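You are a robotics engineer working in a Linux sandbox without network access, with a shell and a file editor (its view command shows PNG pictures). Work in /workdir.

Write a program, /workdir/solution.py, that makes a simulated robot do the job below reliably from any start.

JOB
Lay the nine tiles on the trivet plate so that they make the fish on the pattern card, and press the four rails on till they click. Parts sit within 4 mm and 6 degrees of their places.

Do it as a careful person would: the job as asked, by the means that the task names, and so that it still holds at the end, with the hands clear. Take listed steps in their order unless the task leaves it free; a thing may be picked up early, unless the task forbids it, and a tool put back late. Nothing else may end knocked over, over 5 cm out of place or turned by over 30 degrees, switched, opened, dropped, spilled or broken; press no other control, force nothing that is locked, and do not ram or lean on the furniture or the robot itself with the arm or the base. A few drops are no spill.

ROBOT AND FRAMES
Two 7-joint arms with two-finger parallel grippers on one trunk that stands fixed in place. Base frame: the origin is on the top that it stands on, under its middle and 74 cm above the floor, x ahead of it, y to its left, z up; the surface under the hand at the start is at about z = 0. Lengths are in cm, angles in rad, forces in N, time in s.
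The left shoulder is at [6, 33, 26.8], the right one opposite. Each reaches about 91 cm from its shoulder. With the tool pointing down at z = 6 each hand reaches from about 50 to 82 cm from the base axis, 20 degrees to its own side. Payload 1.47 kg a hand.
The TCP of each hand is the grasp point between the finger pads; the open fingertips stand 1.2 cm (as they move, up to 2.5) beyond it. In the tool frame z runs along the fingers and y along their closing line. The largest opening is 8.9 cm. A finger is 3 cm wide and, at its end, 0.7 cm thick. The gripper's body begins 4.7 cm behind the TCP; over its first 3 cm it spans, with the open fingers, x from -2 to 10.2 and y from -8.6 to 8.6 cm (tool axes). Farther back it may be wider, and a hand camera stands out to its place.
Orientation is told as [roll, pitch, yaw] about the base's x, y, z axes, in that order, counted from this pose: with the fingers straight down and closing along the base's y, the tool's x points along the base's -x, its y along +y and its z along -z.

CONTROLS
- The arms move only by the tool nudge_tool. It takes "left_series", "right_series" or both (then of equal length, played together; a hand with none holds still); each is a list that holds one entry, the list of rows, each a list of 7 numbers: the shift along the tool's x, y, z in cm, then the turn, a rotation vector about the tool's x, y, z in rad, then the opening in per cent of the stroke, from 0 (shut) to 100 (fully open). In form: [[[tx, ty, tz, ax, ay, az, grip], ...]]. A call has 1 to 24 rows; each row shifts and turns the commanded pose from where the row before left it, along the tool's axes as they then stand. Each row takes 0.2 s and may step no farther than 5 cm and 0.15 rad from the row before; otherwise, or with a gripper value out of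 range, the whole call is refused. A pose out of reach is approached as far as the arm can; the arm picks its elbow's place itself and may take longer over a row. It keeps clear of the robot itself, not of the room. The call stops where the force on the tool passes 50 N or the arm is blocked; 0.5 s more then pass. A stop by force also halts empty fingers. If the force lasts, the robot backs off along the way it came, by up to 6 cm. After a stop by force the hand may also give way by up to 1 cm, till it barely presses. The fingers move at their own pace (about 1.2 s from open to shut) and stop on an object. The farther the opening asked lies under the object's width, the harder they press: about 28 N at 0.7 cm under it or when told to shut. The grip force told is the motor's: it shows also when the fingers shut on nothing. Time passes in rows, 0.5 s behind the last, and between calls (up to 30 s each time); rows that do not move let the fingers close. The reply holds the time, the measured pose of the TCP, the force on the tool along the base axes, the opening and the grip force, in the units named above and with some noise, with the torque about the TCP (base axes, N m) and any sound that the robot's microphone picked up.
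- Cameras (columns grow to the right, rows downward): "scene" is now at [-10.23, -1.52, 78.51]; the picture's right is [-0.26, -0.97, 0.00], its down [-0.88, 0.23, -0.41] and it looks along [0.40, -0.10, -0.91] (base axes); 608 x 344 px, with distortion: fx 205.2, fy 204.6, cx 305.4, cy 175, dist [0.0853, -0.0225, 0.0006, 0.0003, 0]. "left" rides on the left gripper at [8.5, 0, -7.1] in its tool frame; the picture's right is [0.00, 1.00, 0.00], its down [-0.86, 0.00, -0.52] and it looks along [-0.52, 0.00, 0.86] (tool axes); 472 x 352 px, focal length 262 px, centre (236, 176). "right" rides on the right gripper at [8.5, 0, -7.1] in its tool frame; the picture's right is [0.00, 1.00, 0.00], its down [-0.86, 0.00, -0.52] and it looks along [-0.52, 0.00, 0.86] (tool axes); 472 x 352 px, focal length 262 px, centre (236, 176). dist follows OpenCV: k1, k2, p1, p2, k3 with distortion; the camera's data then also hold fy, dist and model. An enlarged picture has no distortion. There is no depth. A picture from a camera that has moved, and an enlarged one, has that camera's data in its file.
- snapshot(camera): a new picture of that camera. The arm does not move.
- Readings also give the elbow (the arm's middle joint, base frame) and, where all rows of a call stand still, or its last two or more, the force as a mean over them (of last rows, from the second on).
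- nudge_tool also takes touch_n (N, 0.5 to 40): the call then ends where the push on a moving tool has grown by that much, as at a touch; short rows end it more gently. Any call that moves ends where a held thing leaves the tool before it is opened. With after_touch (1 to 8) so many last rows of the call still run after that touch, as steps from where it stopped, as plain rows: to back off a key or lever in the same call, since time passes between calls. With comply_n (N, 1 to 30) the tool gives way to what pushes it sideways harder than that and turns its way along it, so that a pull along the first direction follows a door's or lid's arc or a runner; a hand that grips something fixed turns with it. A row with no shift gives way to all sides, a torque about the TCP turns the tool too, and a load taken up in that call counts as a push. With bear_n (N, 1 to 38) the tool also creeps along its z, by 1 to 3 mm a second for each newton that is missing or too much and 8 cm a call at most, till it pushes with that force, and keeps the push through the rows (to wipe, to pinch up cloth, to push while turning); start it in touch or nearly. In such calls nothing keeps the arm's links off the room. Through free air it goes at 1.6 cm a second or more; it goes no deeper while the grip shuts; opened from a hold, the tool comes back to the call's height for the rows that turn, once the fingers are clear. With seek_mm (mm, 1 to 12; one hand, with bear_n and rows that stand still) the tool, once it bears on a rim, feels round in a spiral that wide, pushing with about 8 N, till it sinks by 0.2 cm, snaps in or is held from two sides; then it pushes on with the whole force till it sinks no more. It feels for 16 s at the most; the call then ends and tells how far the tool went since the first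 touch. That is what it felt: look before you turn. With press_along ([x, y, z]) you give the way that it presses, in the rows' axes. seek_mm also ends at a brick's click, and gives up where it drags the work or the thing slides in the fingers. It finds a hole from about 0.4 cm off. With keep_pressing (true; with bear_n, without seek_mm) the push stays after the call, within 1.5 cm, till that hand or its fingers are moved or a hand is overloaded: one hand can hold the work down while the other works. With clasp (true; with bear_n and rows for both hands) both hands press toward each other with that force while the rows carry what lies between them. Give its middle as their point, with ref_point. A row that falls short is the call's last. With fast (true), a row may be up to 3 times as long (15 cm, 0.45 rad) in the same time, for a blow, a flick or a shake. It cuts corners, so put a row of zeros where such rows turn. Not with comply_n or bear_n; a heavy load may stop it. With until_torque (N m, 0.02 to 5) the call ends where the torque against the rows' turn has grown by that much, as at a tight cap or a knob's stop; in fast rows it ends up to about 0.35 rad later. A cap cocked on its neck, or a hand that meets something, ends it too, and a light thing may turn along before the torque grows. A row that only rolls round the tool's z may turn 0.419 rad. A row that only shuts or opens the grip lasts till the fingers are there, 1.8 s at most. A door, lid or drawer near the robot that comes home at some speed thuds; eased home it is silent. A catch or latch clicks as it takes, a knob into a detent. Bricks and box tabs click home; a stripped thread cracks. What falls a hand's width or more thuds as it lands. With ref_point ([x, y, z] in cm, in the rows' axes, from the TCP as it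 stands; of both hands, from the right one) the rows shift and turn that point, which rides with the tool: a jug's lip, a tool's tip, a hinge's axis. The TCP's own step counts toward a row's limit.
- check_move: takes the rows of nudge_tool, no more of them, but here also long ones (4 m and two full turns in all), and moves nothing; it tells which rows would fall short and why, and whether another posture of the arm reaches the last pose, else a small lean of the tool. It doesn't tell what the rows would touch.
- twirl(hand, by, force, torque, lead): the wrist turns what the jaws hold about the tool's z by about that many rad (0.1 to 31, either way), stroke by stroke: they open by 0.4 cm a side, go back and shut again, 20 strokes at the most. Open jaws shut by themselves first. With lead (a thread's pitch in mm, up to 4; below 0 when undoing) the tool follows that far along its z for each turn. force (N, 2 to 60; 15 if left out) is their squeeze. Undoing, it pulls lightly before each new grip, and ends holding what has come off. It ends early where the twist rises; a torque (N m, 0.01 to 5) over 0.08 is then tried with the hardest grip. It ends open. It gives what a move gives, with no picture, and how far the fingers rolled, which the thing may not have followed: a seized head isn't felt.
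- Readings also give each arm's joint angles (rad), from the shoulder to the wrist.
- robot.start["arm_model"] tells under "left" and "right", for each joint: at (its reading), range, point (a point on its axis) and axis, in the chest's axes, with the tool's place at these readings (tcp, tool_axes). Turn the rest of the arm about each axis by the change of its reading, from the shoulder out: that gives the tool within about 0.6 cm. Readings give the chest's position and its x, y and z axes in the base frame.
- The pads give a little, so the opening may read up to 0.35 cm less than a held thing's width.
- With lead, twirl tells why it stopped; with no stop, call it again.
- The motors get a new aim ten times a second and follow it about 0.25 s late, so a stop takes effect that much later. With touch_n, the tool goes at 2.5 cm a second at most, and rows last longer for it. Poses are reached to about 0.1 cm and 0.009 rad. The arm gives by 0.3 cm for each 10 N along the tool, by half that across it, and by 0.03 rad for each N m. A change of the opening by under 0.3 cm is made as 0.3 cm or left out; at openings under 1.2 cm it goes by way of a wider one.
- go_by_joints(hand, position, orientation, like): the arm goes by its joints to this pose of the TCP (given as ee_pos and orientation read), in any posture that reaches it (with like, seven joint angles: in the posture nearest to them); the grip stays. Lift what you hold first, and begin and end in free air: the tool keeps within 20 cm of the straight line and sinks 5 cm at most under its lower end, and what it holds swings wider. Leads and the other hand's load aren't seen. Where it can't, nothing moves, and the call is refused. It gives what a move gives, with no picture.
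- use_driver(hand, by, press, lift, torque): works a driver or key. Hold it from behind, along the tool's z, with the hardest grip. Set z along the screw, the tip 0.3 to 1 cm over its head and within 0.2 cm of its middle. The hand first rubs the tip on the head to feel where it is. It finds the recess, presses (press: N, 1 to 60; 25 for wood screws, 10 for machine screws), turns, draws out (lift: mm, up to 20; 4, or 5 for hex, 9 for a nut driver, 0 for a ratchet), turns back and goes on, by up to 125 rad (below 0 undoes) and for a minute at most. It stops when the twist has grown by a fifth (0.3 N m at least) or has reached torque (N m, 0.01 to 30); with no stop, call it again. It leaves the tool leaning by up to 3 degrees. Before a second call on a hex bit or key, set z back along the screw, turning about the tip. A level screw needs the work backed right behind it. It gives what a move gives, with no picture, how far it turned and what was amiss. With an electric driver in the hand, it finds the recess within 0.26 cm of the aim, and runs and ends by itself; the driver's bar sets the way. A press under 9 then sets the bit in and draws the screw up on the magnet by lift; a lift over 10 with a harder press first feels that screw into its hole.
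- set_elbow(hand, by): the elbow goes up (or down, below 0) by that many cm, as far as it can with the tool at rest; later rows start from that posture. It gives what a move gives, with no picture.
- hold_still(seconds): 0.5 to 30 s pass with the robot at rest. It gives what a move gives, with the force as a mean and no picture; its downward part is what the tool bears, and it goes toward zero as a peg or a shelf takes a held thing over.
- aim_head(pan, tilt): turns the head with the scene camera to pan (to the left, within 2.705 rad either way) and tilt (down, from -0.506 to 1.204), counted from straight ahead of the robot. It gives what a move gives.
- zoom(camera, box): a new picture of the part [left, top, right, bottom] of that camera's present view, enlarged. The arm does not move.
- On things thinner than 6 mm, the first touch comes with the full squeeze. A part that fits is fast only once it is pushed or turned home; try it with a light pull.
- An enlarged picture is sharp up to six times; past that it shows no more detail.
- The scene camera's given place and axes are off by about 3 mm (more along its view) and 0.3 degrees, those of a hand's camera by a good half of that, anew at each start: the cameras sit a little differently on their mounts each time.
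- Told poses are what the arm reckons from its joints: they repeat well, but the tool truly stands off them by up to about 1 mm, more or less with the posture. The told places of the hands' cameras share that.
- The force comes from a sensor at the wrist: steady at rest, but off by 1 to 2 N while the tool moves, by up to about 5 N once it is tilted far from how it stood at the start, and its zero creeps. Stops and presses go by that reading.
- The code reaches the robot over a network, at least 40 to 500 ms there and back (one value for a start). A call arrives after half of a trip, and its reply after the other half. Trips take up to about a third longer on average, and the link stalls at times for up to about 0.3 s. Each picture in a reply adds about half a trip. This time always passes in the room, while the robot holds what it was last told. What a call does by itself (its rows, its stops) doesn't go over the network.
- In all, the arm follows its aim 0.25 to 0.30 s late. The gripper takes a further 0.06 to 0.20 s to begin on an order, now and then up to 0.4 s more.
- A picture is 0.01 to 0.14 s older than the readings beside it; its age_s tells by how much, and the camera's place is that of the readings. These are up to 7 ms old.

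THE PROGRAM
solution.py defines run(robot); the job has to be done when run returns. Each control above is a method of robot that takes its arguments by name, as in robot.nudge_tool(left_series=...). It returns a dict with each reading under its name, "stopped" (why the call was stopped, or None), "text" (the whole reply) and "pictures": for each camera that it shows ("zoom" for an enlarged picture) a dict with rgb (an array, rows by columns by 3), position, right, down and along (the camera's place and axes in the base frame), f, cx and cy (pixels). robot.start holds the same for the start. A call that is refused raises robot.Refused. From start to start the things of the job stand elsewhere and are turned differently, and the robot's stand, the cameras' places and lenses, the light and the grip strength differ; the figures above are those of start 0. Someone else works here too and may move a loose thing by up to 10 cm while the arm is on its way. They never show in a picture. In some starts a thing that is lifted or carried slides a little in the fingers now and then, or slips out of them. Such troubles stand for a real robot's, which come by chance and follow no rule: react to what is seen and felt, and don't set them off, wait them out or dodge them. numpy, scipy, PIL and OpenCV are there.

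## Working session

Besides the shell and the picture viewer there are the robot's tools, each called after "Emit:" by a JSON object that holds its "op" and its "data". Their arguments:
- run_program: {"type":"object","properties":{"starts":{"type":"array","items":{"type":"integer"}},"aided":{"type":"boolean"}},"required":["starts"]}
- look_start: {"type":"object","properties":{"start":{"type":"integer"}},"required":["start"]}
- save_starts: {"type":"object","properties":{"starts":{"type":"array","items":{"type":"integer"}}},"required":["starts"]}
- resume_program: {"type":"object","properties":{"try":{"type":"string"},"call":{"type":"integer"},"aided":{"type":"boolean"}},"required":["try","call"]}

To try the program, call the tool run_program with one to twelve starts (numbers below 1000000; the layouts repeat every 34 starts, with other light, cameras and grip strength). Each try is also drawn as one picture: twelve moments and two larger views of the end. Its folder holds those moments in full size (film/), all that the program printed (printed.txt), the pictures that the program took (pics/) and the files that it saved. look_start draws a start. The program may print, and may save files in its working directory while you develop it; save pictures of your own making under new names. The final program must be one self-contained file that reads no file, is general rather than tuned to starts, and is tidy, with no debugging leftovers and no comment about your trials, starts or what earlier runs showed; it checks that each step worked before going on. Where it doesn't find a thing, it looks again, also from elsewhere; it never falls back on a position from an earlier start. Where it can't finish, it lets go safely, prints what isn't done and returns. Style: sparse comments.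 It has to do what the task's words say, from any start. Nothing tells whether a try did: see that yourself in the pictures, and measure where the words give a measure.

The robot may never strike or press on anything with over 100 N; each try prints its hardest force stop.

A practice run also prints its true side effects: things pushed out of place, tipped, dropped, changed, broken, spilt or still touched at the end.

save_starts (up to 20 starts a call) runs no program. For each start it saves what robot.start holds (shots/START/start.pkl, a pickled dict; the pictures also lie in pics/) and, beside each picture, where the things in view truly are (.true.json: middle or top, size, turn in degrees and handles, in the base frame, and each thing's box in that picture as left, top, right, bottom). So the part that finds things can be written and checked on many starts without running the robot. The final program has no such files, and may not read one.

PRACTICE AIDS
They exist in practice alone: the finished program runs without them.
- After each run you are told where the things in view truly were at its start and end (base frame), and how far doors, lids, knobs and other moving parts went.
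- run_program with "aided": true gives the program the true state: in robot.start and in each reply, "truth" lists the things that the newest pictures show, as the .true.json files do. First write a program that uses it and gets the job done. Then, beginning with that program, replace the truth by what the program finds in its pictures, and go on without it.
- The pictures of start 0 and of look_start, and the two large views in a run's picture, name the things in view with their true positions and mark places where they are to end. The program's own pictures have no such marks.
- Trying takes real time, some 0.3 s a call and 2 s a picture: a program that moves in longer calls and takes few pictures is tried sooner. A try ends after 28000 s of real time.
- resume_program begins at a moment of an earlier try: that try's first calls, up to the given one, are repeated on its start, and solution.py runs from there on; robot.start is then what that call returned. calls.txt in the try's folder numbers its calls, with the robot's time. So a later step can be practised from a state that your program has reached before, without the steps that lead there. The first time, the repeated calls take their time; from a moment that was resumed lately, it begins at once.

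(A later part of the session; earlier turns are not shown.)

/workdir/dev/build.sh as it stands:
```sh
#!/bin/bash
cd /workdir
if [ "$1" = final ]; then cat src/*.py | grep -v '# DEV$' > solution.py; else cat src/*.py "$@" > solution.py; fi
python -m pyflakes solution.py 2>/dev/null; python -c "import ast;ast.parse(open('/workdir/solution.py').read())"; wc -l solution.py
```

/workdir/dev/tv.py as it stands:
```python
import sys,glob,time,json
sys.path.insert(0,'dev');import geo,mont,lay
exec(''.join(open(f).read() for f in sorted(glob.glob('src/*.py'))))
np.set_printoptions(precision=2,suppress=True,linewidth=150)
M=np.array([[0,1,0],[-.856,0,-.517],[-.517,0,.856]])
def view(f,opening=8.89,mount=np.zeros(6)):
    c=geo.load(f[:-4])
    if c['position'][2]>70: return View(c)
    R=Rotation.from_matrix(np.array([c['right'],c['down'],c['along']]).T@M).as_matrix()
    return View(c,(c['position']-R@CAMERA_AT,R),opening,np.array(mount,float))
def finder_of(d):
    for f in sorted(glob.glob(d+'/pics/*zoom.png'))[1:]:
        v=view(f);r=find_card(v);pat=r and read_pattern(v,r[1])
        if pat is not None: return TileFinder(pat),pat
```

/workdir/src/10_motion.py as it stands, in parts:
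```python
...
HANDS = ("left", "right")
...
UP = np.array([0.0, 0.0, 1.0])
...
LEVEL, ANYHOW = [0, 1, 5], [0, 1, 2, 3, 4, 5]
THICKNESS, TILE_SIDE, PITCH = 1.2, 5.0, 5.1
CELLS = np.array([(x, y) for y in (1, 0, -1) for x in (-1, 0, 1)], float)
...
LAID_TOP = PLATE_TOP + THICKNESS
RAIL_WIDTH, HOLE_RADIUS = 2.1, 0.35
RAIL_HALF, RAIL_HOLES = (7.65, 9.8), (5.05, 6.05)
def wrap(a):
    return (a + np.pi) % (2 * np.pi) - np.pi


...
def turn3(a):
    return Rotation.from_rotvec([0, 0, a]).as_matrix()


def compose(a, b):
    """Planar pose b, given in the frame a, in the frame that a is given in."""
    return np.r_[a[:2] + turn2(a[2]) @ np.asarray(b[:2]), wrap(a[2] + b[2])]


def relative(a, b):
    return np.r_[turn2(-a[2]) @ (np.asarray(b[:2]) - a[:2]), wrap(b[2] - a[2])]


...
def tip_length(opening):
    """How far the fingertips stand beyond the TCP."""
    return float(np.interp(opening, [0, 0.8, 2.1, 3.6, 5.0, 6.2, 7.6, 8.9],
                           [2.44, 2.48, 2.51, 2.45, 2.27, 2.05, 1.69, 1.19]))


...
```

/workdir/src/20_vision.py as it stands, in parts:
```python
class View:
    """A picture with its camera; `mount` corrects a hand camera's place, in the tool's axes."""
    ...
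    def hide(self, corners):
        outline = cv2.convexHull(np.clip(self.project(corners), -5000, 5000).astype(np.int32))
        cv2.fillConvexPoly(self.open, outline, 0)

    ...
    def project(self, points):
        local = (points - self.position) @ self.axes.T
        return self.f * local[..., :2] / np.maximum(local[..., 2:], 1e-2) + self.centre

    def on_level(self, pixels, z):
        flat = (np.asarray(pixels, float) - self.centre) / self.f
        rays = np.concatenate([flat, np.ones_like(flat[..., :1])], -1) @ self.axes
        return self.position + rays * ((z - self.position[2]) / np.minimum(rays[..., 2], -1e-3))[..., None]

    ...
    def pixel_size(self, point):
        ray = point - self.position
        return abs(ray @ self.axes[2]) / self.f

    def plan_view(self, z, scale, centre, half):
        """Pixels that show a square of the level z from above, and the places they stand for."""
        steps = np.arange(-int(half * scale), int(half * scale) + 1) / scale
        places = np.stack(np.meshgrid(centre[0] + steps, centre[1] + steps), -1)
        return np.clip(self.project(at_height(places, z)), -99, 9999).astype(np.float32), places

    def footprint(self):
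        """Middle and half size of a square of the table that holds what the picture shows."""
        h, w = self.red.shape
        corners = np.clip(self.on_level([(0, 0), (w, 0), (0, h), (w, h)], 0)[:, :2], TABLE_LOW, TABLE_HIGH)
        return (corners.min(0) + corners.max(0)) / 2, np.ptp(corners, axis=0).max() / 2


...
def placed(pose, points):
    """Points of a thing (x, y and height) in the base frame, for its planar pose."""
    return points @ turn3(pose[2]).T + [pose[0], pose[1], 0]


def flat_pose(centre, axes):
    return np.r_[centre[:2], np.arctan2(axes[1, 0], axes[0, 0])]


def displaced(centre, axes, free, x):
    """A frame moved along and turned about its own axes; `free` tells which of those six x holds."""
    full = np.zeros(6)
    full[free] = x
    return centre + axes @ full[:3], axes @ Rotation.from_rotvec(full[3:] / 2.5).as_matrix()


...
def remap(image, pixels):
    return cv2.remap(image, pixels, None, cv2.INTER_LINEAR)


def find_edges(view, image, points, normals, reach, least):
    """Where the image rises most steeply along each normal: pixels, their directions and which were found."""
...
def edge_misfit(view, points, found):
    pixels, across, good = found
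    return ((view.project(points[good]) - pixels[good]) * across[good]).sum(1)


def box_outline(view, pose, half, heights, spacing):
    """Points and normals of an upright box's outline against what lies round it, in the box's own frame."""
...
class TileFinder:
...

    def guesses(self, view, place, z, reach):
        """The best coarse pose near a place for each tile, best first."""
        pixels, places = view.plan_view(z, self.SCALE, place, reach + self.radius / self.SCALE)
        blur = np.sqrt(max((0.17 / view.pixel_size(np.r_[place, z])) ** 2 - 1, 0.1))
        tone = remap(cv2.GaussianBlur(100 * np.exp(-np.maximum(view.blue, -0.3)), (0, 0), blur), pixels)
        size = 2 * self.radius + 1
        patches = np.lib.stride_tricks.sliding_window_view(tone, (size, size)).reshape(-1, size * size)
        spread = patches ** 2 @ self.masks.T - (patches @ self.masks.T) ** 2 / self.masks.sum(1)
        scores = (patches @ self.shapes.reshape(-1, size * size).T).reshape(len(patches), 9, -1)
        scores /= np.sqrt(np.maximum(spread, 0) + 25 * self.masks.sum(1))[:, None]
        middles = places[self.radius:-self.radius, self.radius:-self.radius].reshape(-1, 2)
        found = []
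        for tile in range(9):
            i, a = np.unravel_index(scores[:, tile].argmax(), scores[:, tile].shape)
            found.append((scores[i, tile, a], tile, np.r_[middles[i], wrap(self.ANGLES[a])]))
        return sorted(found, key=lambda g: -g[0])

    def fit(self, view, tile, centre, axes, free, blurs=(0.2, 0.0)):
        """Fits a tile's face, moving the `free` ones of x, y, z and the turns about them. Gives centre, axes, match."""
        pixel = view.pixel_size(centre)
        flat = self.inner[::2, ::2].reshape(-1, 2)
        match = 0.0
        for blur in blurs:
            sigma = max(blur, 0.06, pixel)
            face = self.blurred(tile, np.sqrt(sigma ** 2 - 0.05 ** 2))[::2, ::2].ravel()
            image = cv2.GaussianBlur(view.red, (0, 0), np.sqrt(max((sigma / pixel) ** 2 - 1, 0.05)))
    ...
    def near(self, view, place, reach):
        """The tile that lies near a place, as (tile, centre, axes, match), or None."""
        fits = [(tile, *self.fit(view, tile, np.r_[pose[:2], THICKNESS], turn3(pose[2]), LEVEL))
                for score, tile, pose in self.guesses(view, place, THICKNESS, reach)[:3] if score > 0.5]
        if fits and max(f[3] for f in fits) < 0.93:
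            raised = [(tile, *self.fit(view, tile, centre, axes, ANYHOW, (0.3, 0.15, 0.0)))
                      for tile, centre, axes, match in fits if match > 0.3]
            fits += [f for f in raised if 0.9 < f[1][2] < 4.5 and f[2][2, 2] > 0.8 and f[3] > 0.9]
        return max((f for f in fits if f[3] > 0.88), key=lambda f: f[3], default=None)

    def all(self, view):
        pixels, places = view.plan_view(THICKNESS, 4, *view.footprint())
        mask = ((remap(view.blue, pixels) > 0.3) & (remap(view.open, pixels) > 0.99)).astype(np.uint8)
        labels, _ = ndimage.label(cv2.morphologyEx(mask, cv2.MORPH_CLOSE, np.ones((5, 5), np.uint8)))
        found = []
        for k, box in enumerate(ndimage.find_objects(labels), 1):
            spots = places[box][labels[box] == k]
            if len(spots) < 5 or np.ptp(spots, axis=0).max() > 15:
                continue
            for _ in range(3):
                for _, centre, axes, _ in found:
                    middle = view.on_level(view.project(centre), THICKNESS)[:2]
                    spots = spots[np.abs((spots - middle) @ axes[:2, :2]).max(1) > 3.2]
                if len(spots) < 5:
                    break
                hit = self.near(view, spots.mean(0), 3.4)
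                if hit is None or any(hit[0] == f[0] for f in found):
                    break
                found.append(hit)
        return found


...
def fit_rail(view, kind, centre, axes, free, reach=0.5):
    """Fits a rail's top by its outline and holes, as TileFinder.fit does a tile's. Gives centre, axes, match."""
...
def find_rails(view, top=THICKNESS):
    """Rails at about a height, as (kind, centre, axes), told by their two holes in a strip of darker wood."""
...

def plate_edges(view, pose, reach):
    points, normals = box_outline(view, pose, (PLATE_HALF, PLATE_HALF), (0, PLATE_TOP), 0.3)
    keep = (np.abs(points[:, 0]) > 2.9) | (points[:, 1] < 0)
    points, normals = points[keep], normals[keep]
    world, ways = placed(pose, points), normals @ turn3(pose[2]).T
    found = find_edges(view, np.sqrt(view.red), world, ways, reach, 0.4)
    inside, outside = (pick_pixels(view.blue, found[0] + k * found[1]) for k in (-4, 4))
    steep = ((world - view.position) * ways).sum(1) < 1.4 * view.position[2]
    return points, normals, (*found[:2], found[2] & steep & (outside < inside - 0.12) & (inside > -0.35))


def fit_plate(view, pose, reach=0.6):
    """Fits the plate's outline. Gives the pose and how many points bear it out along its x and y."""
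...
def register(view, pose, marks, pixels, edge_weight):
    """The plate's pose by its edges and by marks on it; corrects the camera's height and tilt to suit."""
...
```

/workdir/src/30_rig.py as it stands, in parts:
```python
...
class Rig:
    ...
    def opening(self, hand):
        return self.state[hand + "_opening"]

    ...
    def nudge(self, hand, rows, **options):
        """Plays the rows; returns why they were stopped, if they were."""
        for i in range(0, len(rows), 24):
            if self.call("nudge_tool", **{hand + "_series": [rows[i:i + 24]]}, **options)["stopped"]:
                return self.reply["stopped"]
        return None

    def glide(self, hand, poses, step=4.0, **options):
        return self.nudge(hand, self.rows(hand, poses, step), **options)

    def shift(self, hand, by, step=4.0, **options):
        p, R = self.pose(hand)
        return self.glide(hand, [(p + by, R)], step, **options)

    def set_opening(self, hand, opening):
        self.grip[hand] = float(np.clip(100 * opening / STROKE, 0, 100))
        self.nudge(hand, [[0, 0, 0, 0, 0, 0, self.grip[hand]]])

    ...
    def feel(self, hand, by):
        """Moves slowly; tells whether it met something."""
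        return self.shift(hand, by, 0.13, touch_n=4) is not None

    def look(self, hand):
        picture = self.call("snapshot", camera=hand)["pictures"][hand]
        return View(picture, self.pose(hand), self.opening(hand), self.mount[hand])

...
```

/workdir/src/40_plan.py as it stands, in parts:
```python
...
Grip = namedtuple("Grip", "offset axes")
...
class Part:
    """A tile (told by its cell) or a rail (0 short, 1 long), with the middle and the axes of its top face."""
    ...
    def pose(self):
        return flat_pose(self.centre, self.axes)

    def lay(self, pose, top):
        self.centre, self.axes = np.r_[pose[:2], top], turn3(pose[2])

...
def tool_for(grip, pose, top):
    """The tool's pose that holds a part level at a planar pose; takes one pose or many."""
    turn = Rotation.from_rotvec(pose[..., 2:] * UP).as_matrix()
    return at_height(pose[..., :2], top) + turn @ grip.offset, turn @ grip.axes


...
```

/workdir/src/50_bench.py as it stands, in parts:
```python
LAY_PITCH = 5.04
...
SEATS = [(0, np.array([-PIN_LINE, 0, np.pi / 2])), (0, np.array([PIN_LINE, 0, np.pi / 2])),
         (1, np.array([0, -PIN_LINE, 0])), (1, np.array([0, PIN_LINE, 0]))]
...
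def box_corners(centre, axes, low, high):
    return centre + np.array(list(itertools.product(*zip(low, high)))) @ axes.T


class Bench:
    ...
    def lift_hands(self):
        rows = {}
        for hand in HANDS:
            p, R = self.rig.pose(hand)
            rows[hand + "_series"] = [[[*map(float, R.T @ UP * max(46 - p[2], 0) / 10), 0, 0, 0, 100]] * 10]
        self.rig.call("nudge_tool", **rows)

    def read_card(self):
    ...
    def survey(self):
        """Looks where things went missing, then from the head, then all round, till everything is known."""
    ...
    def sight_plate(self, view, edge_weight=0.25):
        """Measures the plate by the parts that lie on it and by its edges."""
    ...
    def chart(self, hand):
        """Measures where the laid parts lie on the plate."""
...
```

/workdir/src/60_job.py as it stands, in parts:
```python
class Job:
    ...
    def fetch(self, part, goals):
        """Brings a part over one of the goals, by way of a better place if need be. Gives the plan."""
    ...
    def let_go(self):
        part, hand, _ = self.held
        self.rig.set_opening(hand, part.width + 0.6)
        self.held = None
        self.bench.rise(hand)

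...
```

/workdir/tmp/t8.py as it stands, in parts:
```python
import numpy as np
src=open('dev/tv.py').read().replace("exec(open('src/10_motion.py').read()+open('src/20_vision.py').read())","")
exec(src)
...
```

View /workdir/tmp/m.png

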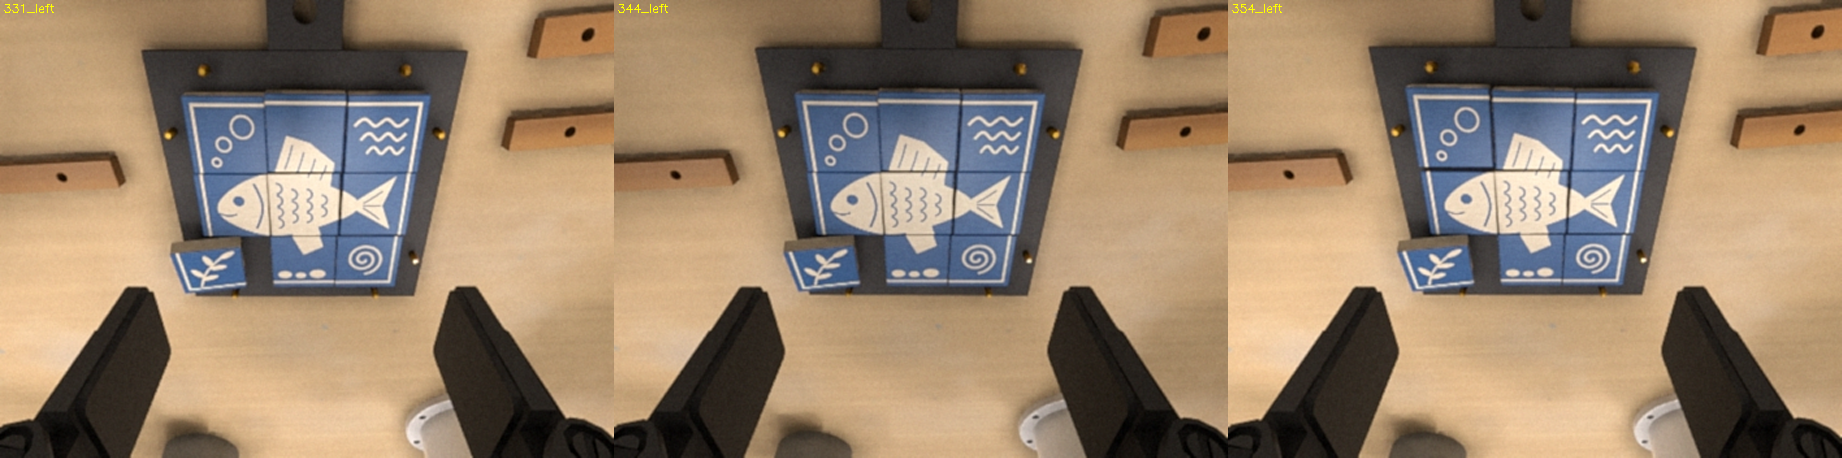

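```bash
cd /workdir; grep -E "gripped|setback|DEV plan|touch" runs/012_start13/printed.txt | awk '/DEV plan/{p=$3" "$4" "$5" t"$NF} /gripped/{n++} /not in the fing/{print n, p, $0} END{print n}'; grep -c . runs/013_start13/printed.txt; grep -E "held|SETB" runs/013_start13/printed.txt | cut -c1-200
```

```text
3 3 None right t90.8 DEV setback a part is not in the fingers 125.5
5 5 None left t158.7 DEV setback a part is not in the fingers 179.7
10 6 None right t312.4 DEV setback a part is not in the fingers 326.6
14 None 0 right t445.5 DEV setback a part is not in the fingers 463.9
41 None 1 right t1854.8 DEV setback a part is not in the fingers 1867.3
41
12
held 0.93 [-0.06  0.08 -0.08] [0.1 0.6 0.3]
held 0.96 [-0.12 -0.1  -0.1 ] [-0.3 -0.2  0.3]
held 0.97 [-0.15 -0.04 -0.12] [-0.4 -1.   0.6]
held 0.96 [-0.12 -0.05 -0.05] [-0.3 -0.6  0.1]
held 0.97 [-0.13 -0.04 -0.11] [-0.3 -0.8  0.6]
held 0.96 [-0.13 -0.02 -0.01] [-0.   0.  -0.1]
held 0.97 [-0.12 -0.15 -0.2 ] [-0.5 -1.1  0.8]
held 0.96 [-0.09 -0.09 -0.07] [ 0.5  0.7 -0.2]
held 0.97 [-0.08 -0.04 -0.1 ] [-0.3 -0.8  0.4]
held 0.96 [-0.07 -0.07  0.07] [ 0.4  0.2 -0. ]
SETBACK a part is not in the fingers stopped in row 9 (left hand): the held thing left the tool; the commanded pose is now the measured one [32.66 21.46  5.61]
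held 0.97 [-0.12  0.06  0.06] [0.4 0.  0.1]
```

```bash
cd /workdir; cat > dev/e8.py <<'E'


def prep(robot):
    job=Job(robot);b=job.bench;rig=job.rig
    b.lift_hands();b.read_card()
    rig.mount["left"]=np.array([-0.2266,0.1419,0.3582,-0.0023,-0.0048,-0.0007]);rig.mount["right"]=np.array([0.0081,-0.0431,-0.1019,-0.0022,-0.0022,0.0002])
    b.calibrated=set(HANDS);b.plate=np.array([37.89,-15.716,-1.618]);b.plate_known=True
    for k in range(9):
        p=Part(None,None,tile=k);p.seat=np.r_[LAY_PITCH*CELLS[k],0];p.lay(compose(b.plate,p.seat),LAID_TOP);b.parts.append(p)
    return job,b,rig

def rail_test(job,kind,seat,offsets):
    rig,bench=job.rig,job.bench
    part = next(part for part in bench.parts if part.rail == kind and part.seat is None)
    plan = job.fetch(part, [compose(bench.plate, seat + [0, 0, turn]) for turn in (0, np.pi)])
    hand = plan.hand
    seat = seat + [0, 0, np.pi * round(wrap(relative(bench.plate, plan.goal)[2] - seat[2]) / np.pi)]
    part,hand,grip=job.held
    view=rig.look(hand);p,R=view.tool;axes=R@grip.axes.T
    c=p-axes@grip.offset
    shadow=View(rig.reply["pictures"][hand],view.tool,rig.opening(hand),rig.mount[hand])
    shadow.hide(box_corners(c, axes, np.r_[-part.half - 0.3, -THICKNESS], np.r_[part.half + 0.3, 0.1]))
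    bench.sight_plate(shadow);view.position,view.axes=shadow.position,shadow.axes
    print("free",fit_rail(view,kind,c,axes,[0,1,2,4,5])[0]-c)
    centre,axes,m=fit_rail(view,kind,c,axes,LEVEL)
    seen = Grip(axes.T @ (p - centre), axes.T @ R)
    print("held",m,(seen.offset - grip.offset).round(2), np.degrees(Rotation.from_matrix(seen.axes @ grip.axes.T).as_rotvec()).round(2))
    grip=seen
    for off,opt in offsets:
        goal=compose(bench.plate,seat+np.r_[off,0])
        rig.glide(hand,[tool_for(grip,goal,LAID_TOP+THICKNESS+0.25)],1.0)
        t=rig.shift(hand,-1.0*UP,0.1,**opt)
        p,R=rig.pose(hand);a=R@grip.axes.T;c=p-a@grip.offset
        print("offset",off,opt,"stop",bool(t),"top %.2f"%(c[2]-LAID_TOP),((relative(bench.plate,flat_pose(c,a))-seat)*[10,10,57.3]).round(1),(turn3(-bench.plate[2])@rig.state[hand+"_contact_force"]).round(1),rig.state[hand+"_torque"],rig.opening(hand))
        if off is not offsets[-1][0]: rig.shift(hand,(LAID_TOP+THICKNESS+0.25-c[2])*UP,0.5)
    job.held=part,hand,grip
    job.let_go()
    part.lay(compose(bench.plate,seat),LAID_TOP);part.seat=seat
    rig.look(hand)
    rig.set_opening(hand,0)
    R=rig.pose(hand)[1]
    rig.glide(hand,[(part.centre+(tip_length(0)+1.0)*UP,R)])
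    rig.feel(hand,-1.3*UP)
    print("touch %.2f"%(rig.pose(hand)[0][2]-tip_length(0)-LAID_TOP),rig.state[hand+"_contact_force"])
    for f in (6,12,18,24,30,36):
        rig.nudge(hand,[[0]*7]*5,bear_n=f)
        print(f,"z %.2f"%(rig.pose(hand)[0][2]-tip_length(0)-LAID_TOP),rig.state[hand+"_contact_force"],{k:v for k,v in rig.reply.items() if 'sound' in k},[l for l in rig.reply["text"].split("\n") if 'click' in l or 'sound' in l])
    print(list(rig.reply))
    rig.shift(hand,2*UP)
    rig.feel(hand,-2*UP)
    print("touch %.2f"%(rig.pose(hand)[0][2]-tip_length(0)-LAID_TOP),rig.state[hand+"_contact_force"])
    rig.shift(hand,2*UP)
    bench.chart(hand)

def run(robot):
    global SHALLOW
    SHALLOW=0.7
    job,b,rig=prep(robot)
    b.survey()
    b.chart("left")
    T=dict(touch_n=4);C=dict(touch_n=8,comply_n=2)
    rail_test(job,*SEATS[1],[((0.,0.),T),((.1,0),T),((.15,0),T),((.2,0),T),((.3,0),T),((0,.1),T),((0,.2),T),((0,-.1),T),((0,-.2),T),((-.1,0),T),((.1,0),C),((.15,0),C),((.2,0),C),((.03,0),T)])
    rail_test(job,*SEATS[3],[((0,0),T),((0,.1),T),((0,.2),T),((.1,0),T),((-.1,0),T),((0,.12),C),((0,.18),C),((0,.04),T)])
E
dev/build.sh dev/e8.py
```

```text
1601 solution.py
```

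Emit:
{"op": "resume_program", "data": {"try": "runs/012_start13", "call": 269}}

```text
start 13: the program ran to its end; ended at 607 s after 145 calls; force stops 0; side effects: none; picture: runs/015_start13/film.png
truly, at the start (base frame, cm): trivet plate middle [39.8, -15.9, 1.0], turned -93.0 degrees; sgraffito tile middle [13.9, -19.7, 0.6], turned -136.0 degrees; sgraffito tile middle [36.8, 29.8, 0.6], turned 133.0 degrees; sgraffito tile middle [16.8, 16.0, 0.6], turned 105.0 degrees; sgraffito tile middle [34.1, -41.8, 0.6], turned 104.0 degrees; sgraffito tile middle [16.6, -11.3, 0.6], turned -66.0 degrees; sgraffito tile middle [27.0, -34.4, 0.6], turned -93.0 degrees; sgraffito tile middle [54.2, -45.3, 0.6], turned -7.0 degrees; sgraffito tile middle [33.1, 17.4, 0.6], turned 162.0 degrees; sgraffito tile middle [18.3, 6.0, 0.6], turned -149.0 degrees; long rail middle [40.5, 7.3, 0.6], turned -90.0 degrees; short rail middle [47.2, 17.5, 0.6], turned 161.0 degrees; long rail middle [42.4, -39.6, 0.6], turned -88.0 degrees; short rail middle [48.3, -37.6, 0.6], turned 3.0 degrees; pattern card middle [65.9, -14.9, 13.3], turned -91.0 degrees
truly, at the end (base frame, cm): trivet plate middle [39.7, -15.8, 1.0], turned -93.0 degrees; sgraffito tile middle [43.1, -11.0, 1.5], turned -93.0 degrees; sgraffito tile middle [43.0, -16.0, 1.5], turned -93.0 degrees; sgraffito tile middle [42.8, -21.1, 1.5], turned -92.0 degrees; sgraffito tile middle [38.1, -10.6, 1.5], turned -93.0 degrees; sgraffito tile middle [37.9, -15.7, 1.5], turned -92.0 degrees; sgraffito tile middle [37.7, -20.9, 1.5], turned -93.0 degrees; sgraffito tile middle [32.7, -8.5, 2.2], turned -89.0 degrees; sgraffito tile middle [32.9, -15.4, 1.5], turned -93.0 degrees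; sgraffito tile middle [32.6, -20.4, 1.5], turned -93.0 degrees; long rail middle [46.7, -16.2, 1.5], turned -93.0 degrees; short rail middle [37.5, -24.5, 1.5], turned 87.0 degrees; long rail middle [42.4, -39.6, 0.6], turned -88.0 degrees; short rail middle [48.0, -37.6, 0.6], turned 2.0 degrees; pattern card middle [65.9, -14.9, 13.3], turned -91.0 degrees
.01 [-0.5, 0.9, 1.3]
DEV plate [0.8 0.7 0. ] [55. 84.] 34 -0.09
DEV chart 0:[-0.  -0.8 -0.5] 1:[ 0.2  0.3 -0.6] 2:[1.2 0.3 0.3] 3:[-1.4 -1.1 -0.5] 4:[-0.6 -0.8  0.9] 5:[ 1.3 -0.2  0.2] 6:[ 0. -0.  0.] 7:[-1.4 -1.4  0.2] 8:[-0.5 -1.6  0.1] None:[ 0.8 -0.8  0.4]
DEV plan None 1 right 0.3 6.0 0 t 530.1
DEV refind 1.0 [40.48  7.36  1.49] [2.1 0. ]
DEV gripped 2.09 27.8 [-0.05 -0.08 -0.03]
DEV plate [1.2 0.3 0.1] [26.  0.] 19 -0.05
free [0.03531207 0.19424874 0.19303419]
held 1.0 [-0.12  0.03  0.  ] [ 0.   -0.   -0.21]
offset (0, 0) {'touch_n': 4} stop True top 0.94 [-5.000e-01  3.000e-01  3.599e+02] [-0.3 -0.2 -0.6] [-0.05, -0.01, -0.01] 2.09
offset (0, 0.1) {'touch_n': 4} stop True top 0.69 [2.000e-01 7.000e-01 3.599e+02] [-0.3 -0.5  0.4] [-0.08, 0.0, -0.01] 2.09
offset (0, 0.2) {'touch_n': 4} stop True top 0.94 [2.000e-01 7.000e-01 3.598e+02] [ 0.3 -0.9 -0.6] [0.01, -0.01, -0.05] 2.09
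offset (0.1, 0) {'touch_n': 4} stop True top 0.71 [ 0.4 -0.2  0.3] [ 0.  -0.1  0.4] [0.02, -0.04, -0.05] 2.09
offset (-0.1, 0) {'touch_n': 4} stop True top 1.13 [-3.000e-01 -1.000e-01  3.599e+02] [-0.1 -0.1 -0.6] [-0.03, -0.07, 0.02] 2.09
offset (0, 0.12) {'touch_n': 8, 'comply_n': 2} stop False top 0.67 [0.6 0.7 0.1] [ 0.9 -2.8  5.1] [-0.06, 0.16, -0.03] 2.09
offset (0, 0.18) {'touch_n': 8, 'comply_n': 2} stop True top 0.88 [-0.8  0.6  0.1] [ 0.2 -0.4 -0.7] [0.01, 0.02, -0.03] 2.09
offset (0, 0.04) {'touch_n': 4} stop True top 0.70 [-0.3  0.1  0.1] [ 0.4 -0.5  0.1] [0.01, 0.03, -0.01] 2.09
touch 0.10 [-0.4, 0.0, 0.2]
6 z 0.09 [-1.7, -1.1, 6.1] {} []
12 z 0.08 [-4.4, -2.1, 12.4] {} []
18 z 0.07 [-6.9, -3.1, 17.4] {} []
24 z -0.02 [-10.2, -4.6, 24.3] {} []
30 z -0.02 [-12.2, -5.2, 29.1] {} []
36 z -0.02 [-15.3, -6.6, 35.9] {} []
['stopped', 'text', 't', 'left_ee_pos', 'left_orientation', 'left_contact_force', 'left_mean force', 'left_torque', 'left_opening', 'left_gripper_force', 'left_joint angles', 'left_elbow', 'right_ee_pos', 'right_orientation', 'right_contact_force', 'right_mean force', 'right_torque', 'right_opening', 'right_gripper_force', 'right_joint angles', 'right_elbow', "right joints allow a turn about the tool's z of", 'chest position', 'chest axes', 'head pan, tilt', 'pictures']
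touch 0.00 [-0.1, -0.2, -0.5]
DEV plate [-0.2  0.3  0. ] [55. 57.] 36 -0.07
DEV chart 0:[-0.1 -0.9 -0.4] 1:[ 0.   0.1 -0.3] 2:[1.3 0.4 0.2] 3:[-1.3 -0.9 -0.4] 4:[-0.7 -0.6  0.8] 5:[ 1.3 -0.1  0.1] 6:[0. 0. 0.] 7:[-1.4 -1.   0.2] 8:[-0.6 -1.3 -0.1] None:[ 0.4 -0.5 -0.1] None:[0.1 0.2 0.2]
```

```bash
cd /workdir; cut -c1-220 runs/015_start13/printed.txt | head -48; grep -il click runs/015_start13/* 
```

```text
DEV head survey 13 True
DEV plate [ 0.2 -0.1  0. ] [98. 97.] 32 -0.06
DEV chart 0:[-0.1 -0.7 -0.3] 1:[ 0.1  0.5 -0.4] 2:[1.3 0.1 0.3] 3:[-1.4 -1.  -0.4] 4:[-0.6 -0.6  0.9] 5:[ 1.1 -0.1  0.4] 6:[ 0. -0.  0.] 7:[-1.3 -1.2  0.3] 8:[-0.4 -1.5  0.1]
DEV plan None 0 left 0.6 7.8 0 t 436.2
DEV refind 1.0 [47.13 17.59  1.33] [1.2 0. ]
DEV gripped 2.11 27.3 [ 0.05 -0.05 -0.01]
DEV plate [-1.1 -0.3 -0. ] [ 3. 19.] 15 -0.05
free [-0.11990233  0.07782988  0.02475997]
held 1.0 [ 0.13 -0.07 -0.  ] [-0.   -0.    0.09]
offset (0.0, 0.0) {'touch_n': 4} stop True top 0.70 [ 0.1 -0.2 -0. ] [ 0.2 -0.1  0.1] [0.0, -0.01, 0.01] 2.09
offset (0.1, 0) {'touch_n': 4} stop True top 0.68 [ 1.1 -0.2 -0. ] [ 0.  -0.6  0.6] [0.02, -0.07, 0.0] 2.09
offset (0.15, 0) {'touch_n': 4} stop True top 1.01 [1.6 0.8 0.1] [-0.5 -0.5 -0.6] [0.02, -0.04, 0.02] 2.09
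offset (0.2, 0) {'touch_n': 4} stop True top 1.10 [ 1.9 -0.  -0.4] [-0.6 -0.  -0.2] [-0.01, -0.04, 0.02] 2.09
offset (0.3, 0) {'touch_n': 4} stop True top 1.15 [3.7 0.4 0.3] [ 0.2 -0.5  0.4] [0.05, -0.09, 0.01] 2.09
offset (0, 0.1) {'touch_n': 4} stop True top 0.88 [ 0.9  0.6 -0.3] [-0.2 -0.7 -0.8] [0.02, -0.02, 0.01] 2.09
offset (0, 0.2) {'touch_n': 4} stop True top 1.12 [0.4 2.7 0.4] [ 0.2  0.1 -0.6] [0.03, 0.02, -0.01] 2.09
offset (0, -0.1) {'touch_n': 4} stop True top 0.68 [ 0.2 -0.5 -0.1] [0.4 0.7 0.7] [0.01, -0.1, 0.02] 2.09
offset (0, -0.2) {'touch_n': 4} stop True top 0.70 [-0.2 -0.8 -0.1] [0.1 0.7 0.1] [0.02, -0.12, -0.01] 2.09
offset (-0.1, 0) {'touch_n': 4} stop True top 1.17 [-0.6  0.3 -0.1] [0.2 0.  0.1] [0.01, -0.01, -0.01] 2.09
offset (0.1, 0) {'touch_n': 8, 'comply_n': 2} stop True top 0.95 [1.4 0.1 0. ] [-0.6 -0.5 -0.2] [0.06, 0.0, -0.04] 2.09
offset (0.15, 0) {'touch_n': 8, 'comply_n': 2} stop True top 1.03 [1.5 0.1 0. ] [-0.8 -0.4 -0.4] [0.04, -0.02, -0.04] 2.09
offset (0.2, 0) {'touch_n': 8, 'comply_n': 2} stop True top 0.93 [ 0.9 -0.1  0. ] [-0.8 -0.6 -0.1] [0.05, 0.0, -0.04] 2.09
offset (0.03, 0) {'touch_n': 4} stop True top 0.98 [1.1 0.  0. ] [-0.2 -0.5 -0.4] [0.01, -0.01, -0.03] 2.09
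touch 0.13 [-0.1, 0.0, 0.4]
6 z 0.12 [-1.3, 1.6, 5.8] {} []
12 z 0.10 [-3.4, 5.5, 12.2] {} []
18 z -0.02 [-4.3, 8.4, 17.1] {} []
24 z -0.02 [-7.6, 12.8, 23.8] {} []
30 z -0.02 [-9.7, 16.5, 30.3] {} []
36 z -0.02 [-11.6, 20.1, 36.4] {} []
['stopped', 'text', 't', 'left_ee_pos', 'left_orientation', 'left_contact_force', 'left_mean force', 'left_torque', 'left_opening', 'left_gripper_force', 'left_joint angles', 'left_elbow', 'right_ee_pos', 'right_orientat
touch 0.01 [-0.5, 0.9, 1.3]
DEV plate [0.8 0.7 0. ] [55. 84.] 34 -0.09
DEV chart 0:[-0.  -0.8 -0.5] 1:[ 0.2  0.3 -0.6] 2:[1.2 0.3 0.3] 3:[-1.4 -1.1 -0.5] 4:[-0.6 -0.8  0.9] 5:[ 1.3 -0.2  0.2] 6:[ 0. -0.  0.] 7:[-1.4 -1.4  0.2] 8:[-0.5 -1.6  0.1] None:[ 0.8 -0.8  0.4]
DEV plan None 1 right 0.3 6.0 0 t 530.1
DEV refind 1.0 [40.48  7.36  1.49] [2.1 0. ]
DEV gripped 2.09 27.8 [-0.05 -0.08 -0.03]
DEV plate [1.2 0.3 0.1] [26.  0.] 19 -0.05
free [0.03531207 0.19424874 0.19303419]
held 1.0 [-0.12  0.03  0.  ] [ 0.   -0.   -0.21]
offset (0, 0) {'touch_n': 4} stop True top 0.94 [-5.000e-01  3.000e-01  3.599e+02] [-0.3 -0.2 -0.6] [-0.05, -0.01, -0.01] 2.09
offset (0, 0.1) {'touch_n': 4} stop True top 0.69 [2.000e-01 7.000e-01 3.599e+02] [-0.3 -0.5  0.4] [-0.08, 0.0, -0.01] 2.09
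offset (0, 0.2) {'touch_n': 4} stop True top 0.94 [2.000e-01 7.000e-01 3.598e+02] [ 0.3 -0.9 -0.6] [0.01, -0.01, -0.05] 2.09
offset (0.1, 0) {'touch_n': 4} stop True top 0.71 [ 0.4 -0.2  0.3] [ 0.  -0.1  0.4] [0.02, -0.04, -0.05] 2.09
offset (-0.1, 0) {'touch_n': 4} stop True top 1.13 [-3.000e-01 -1.000e-01  3.599e+02] [-0.1 -0.1 -0.6] [-0.03, -0.07, 0.02] 2.09
offset (0, 0.12) {'touch_n': 8, 'comply_n': 2} stop False top 0.67 [0.6 0.7 0.1] [ 0.9 -2.8  5.1] [-0.06, 0.16, -0.03] 2.09
offset (0, 0.18) {'touch_n': 8, 'comply_n': 2} stop True top 0.88 [-0.8  0.6  0.1] [ 0.2 -0.4 -0.7] [0.01, 0.02, -0.03] 2.09
offset (0, 0.04) {'touch_n': 4} stop True top 0.70 [-0.3  0.1  0.1] [ 0.4 -0.5  0.1] [0.01, 0.03, -0.01] 2.09
runs/015_start13/solution.pygrep: runs/015_start13/film: Is a directory
grep: runs/015_start13/pics: Is a directory
```

```bash
cd /workdir
python - <<'E'
s=open('src/20_vision.py').read()

# tile search
old=s[s.index("    def guesses(self"):s.index("    def fit(self, view, tile")]
new='''    def guesses(self, view, place, z, reach, tiles):
        """The best coarse pose near a place for each of the tiles, best first."""
        pixels, places = view.plan_view(z, self.SCALE, place, reach + self.radius / self.SCALE)
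        blur = np.sqrt(max((0.17 / view.pixel_size(np.r_[place, z])) ** 2 - 1, 0.1))
        tone = remap(cv2.GaussianBlur(100 * np.exp(-np.maximum(view.blue, -0.3)), (0, 0), blur), pixels)
        size = 2 * self.radius + 1
        patches = np.lib.stride_tricks.sliding_window_view(tone, (size, size)).reshape(-1, size * size)
        spread = patches ** 2 @ self.masks.T - (patches @ self.masks.T) ** 2 / self.masks.sum(1)
        spread = np.sqrt(np.maximum(spread, 0) + 25 * self.masks.sum(1))
        middles = places[self.radius:-self.radius, self.radius:-self.radius].reshape(-1, 2)
        found = []
        for tile in tiles:
            scores = patches @ self.shapes[tile].T / spread
            for _ in range(1 if len(tiles) > 1 else 4):
                i, a = np.unravel_index(scores.argmax(), scores.shape)
                found.append((scores[i, a], tile, np.r_[middles[i], wrap(self.ANGLES[a])]))
                scores[np.linalg.norm(middles - middles[i], axis=1) < 1.5] = 0
        return sorted(found, key=lambda g: -g[0])

'''
s=s.replace(old,new)
s=s.replace("self.guesses(view, place, THICKNESS, reach)[:3]","self.guesses(view, place, THICKNESS, reach, range(9))[:3]")
s=s.replace('''    def all(self, view):''','''    def search(self, view, tile, place, reach):
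        """One tile, also where it leans or lies on others, as (centre, axes), or None."""
        fits = [self.fit(view, tile, np.r_[pose[:2], LAID_TOP], turn3(pose[2]), ANYHOW, (0.3, 0.15, 0.0))
                for score, _, pose in self.guesses(view, place, LAID_TOP, reach, [tile]) if score > 0.35]
        fits = [f for f in fits if 0.4 < f[0][2] < 5 and f[1][2, 2] > 0.7 and f[2] > 0.89]
        return max(fits, key=lambda f: f[2])[:2] if fits else None

    def all(self, view):''')

new='''def fit_rail_on_edge(view, kind, centre, axes, free):
    """As fit_rail, for a rail that stands on a narrow side and so shows no holes from above."""
    for span in (0.7, 0.3, 0.2):
        outline, normals = box_outline(view, flat_pose(centre, axes), (RAIL_HALF[kind], THICKNESS / 2), (-RAIL_WIDTH, 0), 0.5)
        sides = find_edges(view, view.cool, centre + outline @ axes.T, normals @ axes.T, span, 2.0)

        def misfit(x):
            c, R = displaced(centre, axes, free, x)
            return np.r_[edge_misfit(view, c + outline @ R.T, sides), x]

        x = least_squares(misfit, np.zeros(len(free)), loss="cauchy", f_scale=1.0).x
        centre, axes = displaced(centre, axes, free, x)
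    close = normals[sides[2]][np.abs(edge_misfit(view, centre + outline @ axes.T, sides)) < 1.5]
    ends = (close[:, 0] > 0).any() + (close[:, 0] < 0).any()
    return centre, axes, min((close[:, 1] > 0).sum(), (close[:, 1] < 0).sum()) / (normals[:, 1] > 0).sum() * (ends > 0)


def find_rails_on_edge(view, kind):
    """Rails of a kind that stand on a narrow side, as (centre, axes)."""
    scale = 5
    pixels, places = view.plan_view(1.5, scale, *view.footprint())
    blue, seen = remap(view.blue, pixels), remap(view.open, pixels) > 0.99
    wood = seen & (blue < -0.2)
    if wood.sum() < 200:
        return []
    found = []
    for darker in (0.16, 0.26):
        mask = np.uint8(seen & (blue < np.median(blue[wood]) - darker))
        labels, _ = ndimage.label(cv2.morphologyEx(mask, cv2.MORPH_OPEN, np.ones((3, 3), np.uint8)))
        for k, box in enumerate(ndimage.find_objects(labels), 1):
            middle, size, angle = cv2.minAreaRect(np.float32(places[box][labels[box] == k]))
            if abs(max(size) - 2 * RAIL_HALF[kind] - 0.8) > 2 or min(size) > 4:
                continue
            pixel, axes = view.project(np.r_[middle, 1.5]), turn3(np.radians(angle) + np.pi / 2 * (size[1] > size[0]))
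            fits = [fit_rail_on_edge(view, kind, view.on_level(pixel, under + 1.5) + 0.6 * UP, axes, [0, 1, 2, 5])
                    for under in (0, LAID_TOP)]
            centre, axes, match = max(fits, key=lambda f: f[2])
            if match > 0.6 and all(np.linalg.norm(centre - f[0]) > 1 for f in found):
                found.append((centre, axes))
    return found


def plate_edges('''
s=s.replace("def plate_edges(",new)
open('src/20_vision.py','w').write(s)
E
cat > tmp/t14.py <<'E'
exec(open('dev/tv.py').read())
MO={'left':[-0.2266,0.1419,0.3582,-0.0023,-0.0048,-0.0007],'right':[0.0081,-0.0431,-0.1019,-0.0022,-0.0022,0.0002]}
d='runs/012_start13/pics/'
for f in sorted(glob.glob(d+'3[0-9][0-9]_*t.png')):
    v=view(f,3.2,MO[f.split('_')[-1][:-4]])
    t=time.time()
    o=[]
    for kind in (0,1):
        for c,a in find_rails_on_edge(v,kind): o.append(f"k{kind} {c} {np.degrees(flat_pose(c,a)[2]):.0f} m{fit_rail_on_edge(v,kind,c,a,LEVEL)[2]:.2f}")
    print(f[-13:],v.position,o,[(k,c.round(0)[:2]) for k,c,a in find_rails(v)],round(time.time()-t,1))
finder,_=finder_of('runs/012_start13')
for f in ['331_left','337_right','344_left']:
    v=view('runs/014_start13/pics/'+f+'.png',8.89,MO[f.split('_')[1]])
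    for k in (6,0,4):
        t=time.time();r=finder.search(v,k,np.array([38,-16.]),12)
        print(f,k,r and (r[0],np.degrees(r[1][2,:2])),round(time.time()-t,2))
E
python tmp/t14.py
```

```text
/308_left.png [ 33.24 -12.25  15.74] [] [] 0.1
/311_left.png [50.23 25.18 16.  ] [] [(0, array([47., 18.]))] 0.1
/315_left.png [44.31  9.49 15.59] [] [(0, array([47., 18.]))] 0.1
/318_left.png [49.99 25.42 15.98] [] [(0, array([47., 18.]))] 0.1
/321_left.png [44.21  9.59 15.62] [] [(0, array([47., 18.]))] 0.1
/324_left.png [49.96 25.4  15.98] [] [(0, array([47., 18.]))] 0.1
/327_left.png [47.09 17.56 29.67] [] [(0, array([47., 18.]))] 0.1
333_right.png [ 47.92 -29.24  16.48] [] [(0, array([ 48., -38.]))] 0.1
342_right.png [ 46.53 -32.14  30.16] ['k0 [ 48.15 -35.25   2.2 ] 89 m1.00'] [] 0.1
355_right.png [ 7.9  11.91 42.17] ['k1 [40.76  7.43  1.36] 91 m1.00'] [(1, array([41.,  7.]))] 0.1
357_right.png [ 8.47 -7.2  42.2 ] ['k1 [39.52  7.27  3.05] 91 m0.95'] [(1, array([41.,  7.]))] 0.1
360_right.png [ 21.48 -53.96  42.13] ['k1 [ 39.89 -42.71   6.74] 92 m0.87', 'k1 [ 39.79 -39.99   6.76] 92 m0.87'] [(1, array([ 42., -39.]))] 0.2
364_right.png [ -0.01 -60.02  42.12] [] [] 0.0
368_right.png [ 45.05 -29.96  42.16] ['k0 [ 48.19 -35.23   2.15] 89 m1.00'] [(1, array([ 42., -40.]))] 0.1
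370_right.png [34.97  0.01 42.19] ['k1 [38.53  8.21 16.05] 91 m0.66'] [(1, array([40.,  7.])), (0, array([47., 18.]))] 0.2
/375_left.png [45.22 30.04 41.62] [] [] 0.1
/377_left.png [21.43 54.12 41.62] [] [] 0.1
/379_left.png [-0.03 60.23 41.63] [] [] 0.1
/384_left.png [50.09 25.4  15.96] [] [(0, array([47., 18.]))] 0.1
/389_left.png [46.67 -7.56 13.14] [] [] 0.0
/395_left.png [ 37.81 -15.76  29.61] [] [] 0.0
/397_left.png [38.47 -7.12 29.61] ['k1 [57.95 -5.71  4.02] 89 m0.74'] [] 0.1
331_left 6 (array([32.87, -8.11,  3.03]), array([-8.89, 13.92])) 0.62
331_left 0 (array([ 43.05, -10.82,   1.94]), array([-0.21, -0.15])) 0.53
331_left 4 (array([ 37.75, -15.61,   1.97]), array([ 0.46, -0.  ])) 0.55
337_right 6 (array([32.95, -8.15,  2.93]), array([-9.15, 14.14])) 0.62
337_right 0 (array([ 43.22, -10.83,   1.93]), array([-0.42, -0.  ])) 0.54
337_right 4 (array([ 37.93, -15.67,   1.99]), array([0.15, 0.32])) 0.53
344_left 6 (array([32.81, -8.1 ,  2.89]), array([-8.93, 13.89])) 0.55
344_left 0 (array([ 43.  , -10.82,   1.83]), array([0.02, 0.05])) 0.58
344_left 4 (array([ 37.71, -15.61,   1.85]), array([0.74, 0.17])) 0.53
```

```bash
cd /workdir; grep -E "DEV (refind|held|plan)" runs/012_start13/printed.txt | head -44 | cut -c1-110; cat > tmp/t15.py <<'E'
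exec(open('dev/tv.py').read())
MO={'left':[-0.2266,0.1419,0.3582,-0.0023,-0.0048,-0.0007],'right':[0.0081,-0.0431,-0.1019,-0.0022,-0.0022,0.0002]}
finder,_=finder_of('runs/012_start13')
P=np.array([37.89,-15.716,-1.618])
for f in ['331_left','337_right','344_left']:
    v=view('runs/014_start13/pics/'+f+'.png',8.89,MO[f.split('_')[1]])
    pose,s=fit_plate(v,P);pose=register(v,pose,np.zeros((0,3)),np.zeros((0,2)),1.0)
    print([round(float((lambda r:(r[0][2]-2.1)/(v.position[2]-2.1)*100)(finder.fit(v,k,placed(pose,np.r_[5.04*CELLS[k],2.1]),turn3(pose[2]),[0,1,2,5]))),2) for k in range(9) if k!=6])
E
python tmp/t15.py
```

```text
DEV plan 4 None left 0.3 4.9 0 t 16.6
DEV refind 0.97 [ 16.46 -11.26   1.14] [0.2 0.3]
DEV held 0.9 [0.08 0.04 0.07] [-0.08  0.43 -0.18]
DEV plan 1 None left 0.9 6.7 0 t 60.6
DEV refind 0.99 [36.79 29.88  1.2 ] [-0.3  0.7]
DEV held 0.93 [ 0.02  0.12 -0.02] [-0.46 -0.57 -0.04]
DEV plan 3 None right 0.7 7.8 0 t 90.8
DEV refind 0.99 [ 34.11 -41.78   1.07] [0.6 0.1]
DEV plan 3 None right 0.5 7.8 0 t 130.3
DEV refind 0.99 [ 35.06 -31.27   1.14] [ 0.3 -0. ]
DEV held 0.98 [-0.18 -0.05  0.19] [-0.05  0.8  -0.25]
DEV plan 5 None left 0.4 4.5 0 t 158.7
DEV refind 0.99 [ 26.97 -34.3    1.22] [ 0.6 -0.5]
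DEV plan 5 None left 0.3 4.5 0 t 187.3
DEV refind 0.99 [ 26.85 -34.05   1.12] [ 0.4 -0.3]
DEV held 0.97 [ 0.1   0.09 -0.01] [-0.48  0.03  0.14]
DEV plan 7 None right 0.6 7.8 0 t 215.7
DEV refind 0.99 [32.97 17.35  1.12] [-0.1 -0.1]
DEV held 0.99 [-0.2  -0.01  0.17] [-0.21  0.59 -0.35]
DEV plan 0 None left 0.4 3.9 0 t 250.5
DEV refind 0.97 [ 13.84 -19.71   1.13] [ 0.1 -0.1]
DEV held 0.97 [-0.05  0.02  0.02] [-0.6  -0.84 -0.05]
DEV plan 2 None right 0.8 7.2 0 t 278.8
DEV refind 0.99 [16.74 16.03  1.16] [0.  0.1]
DEV held 0.97 [-0.12 -0.07  0.05] [ 0.64  0.03 -0.15]
DEV plan 6 None right 0.9 3.8 0 t 312.4
DEV refind 0.99 [ 54.21 -45.37   1.14] [-0.1  0.1]
DEV plan 6 None right 2.1 3.5 0 t 331.4
DEV refind 0.99 [ 51.27 -37.09   1.8 ] [-16.5   0. ]
DEV refind 0.99 [ 51.28 -37.08   1.8 ] [-16.5  -0. ]
DEV plan 6 None right 1.2 7.1 0 t 357.9
DEV refind 0.99 [ 33.05 -39.19   1.12] [ 0.1 -0.2]
DEV held 0.98 [-0.27 -0.02  0.04] [-0.06  0.06 -0.06]
DEV plan 8 None left 0.5 5.1 0 t 385.2
DEV refind 0.98 [18.17  6.09  1.13] [0.1 0.1]
DEV held 0.95 [ 0.05  0.05 -0.07] [-0.   -0.2  -0.05]
DEV plan None 0 left 0.4 8.0 0 t 416.4
DEV refind 0.53 [47.2  17.58  1.51] [2.2 0. ]
DEV refind 0.84 [47.12 17.51  1.36] [-1.1  0. ]
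DEV plan None 0 left 0.4 8.0 0 t 426.3
DEV refind 0.53 [47.16 17.57  1.51] [2.2 0. ]
DEV refind 0.84 [47.12 17.53  1.38] [-1.1  0. ]
DEV plan None 0 left 0.4 8.0 0 t 437.8
DEV plan None 0 right 0.4 4.3 0 t 445.5
[-0.71, -0.84, -0.79, -0.58, -0.69, -0.58, -1.14, -0.81]
[-0.37, -0.9, -0.73, -0.43, -0.51, -0.72, -0.84, -0.93]
[-0.76, -0.88, -0.71, -0.65, -0.84, -0.69, -0.99, -0.57]
```

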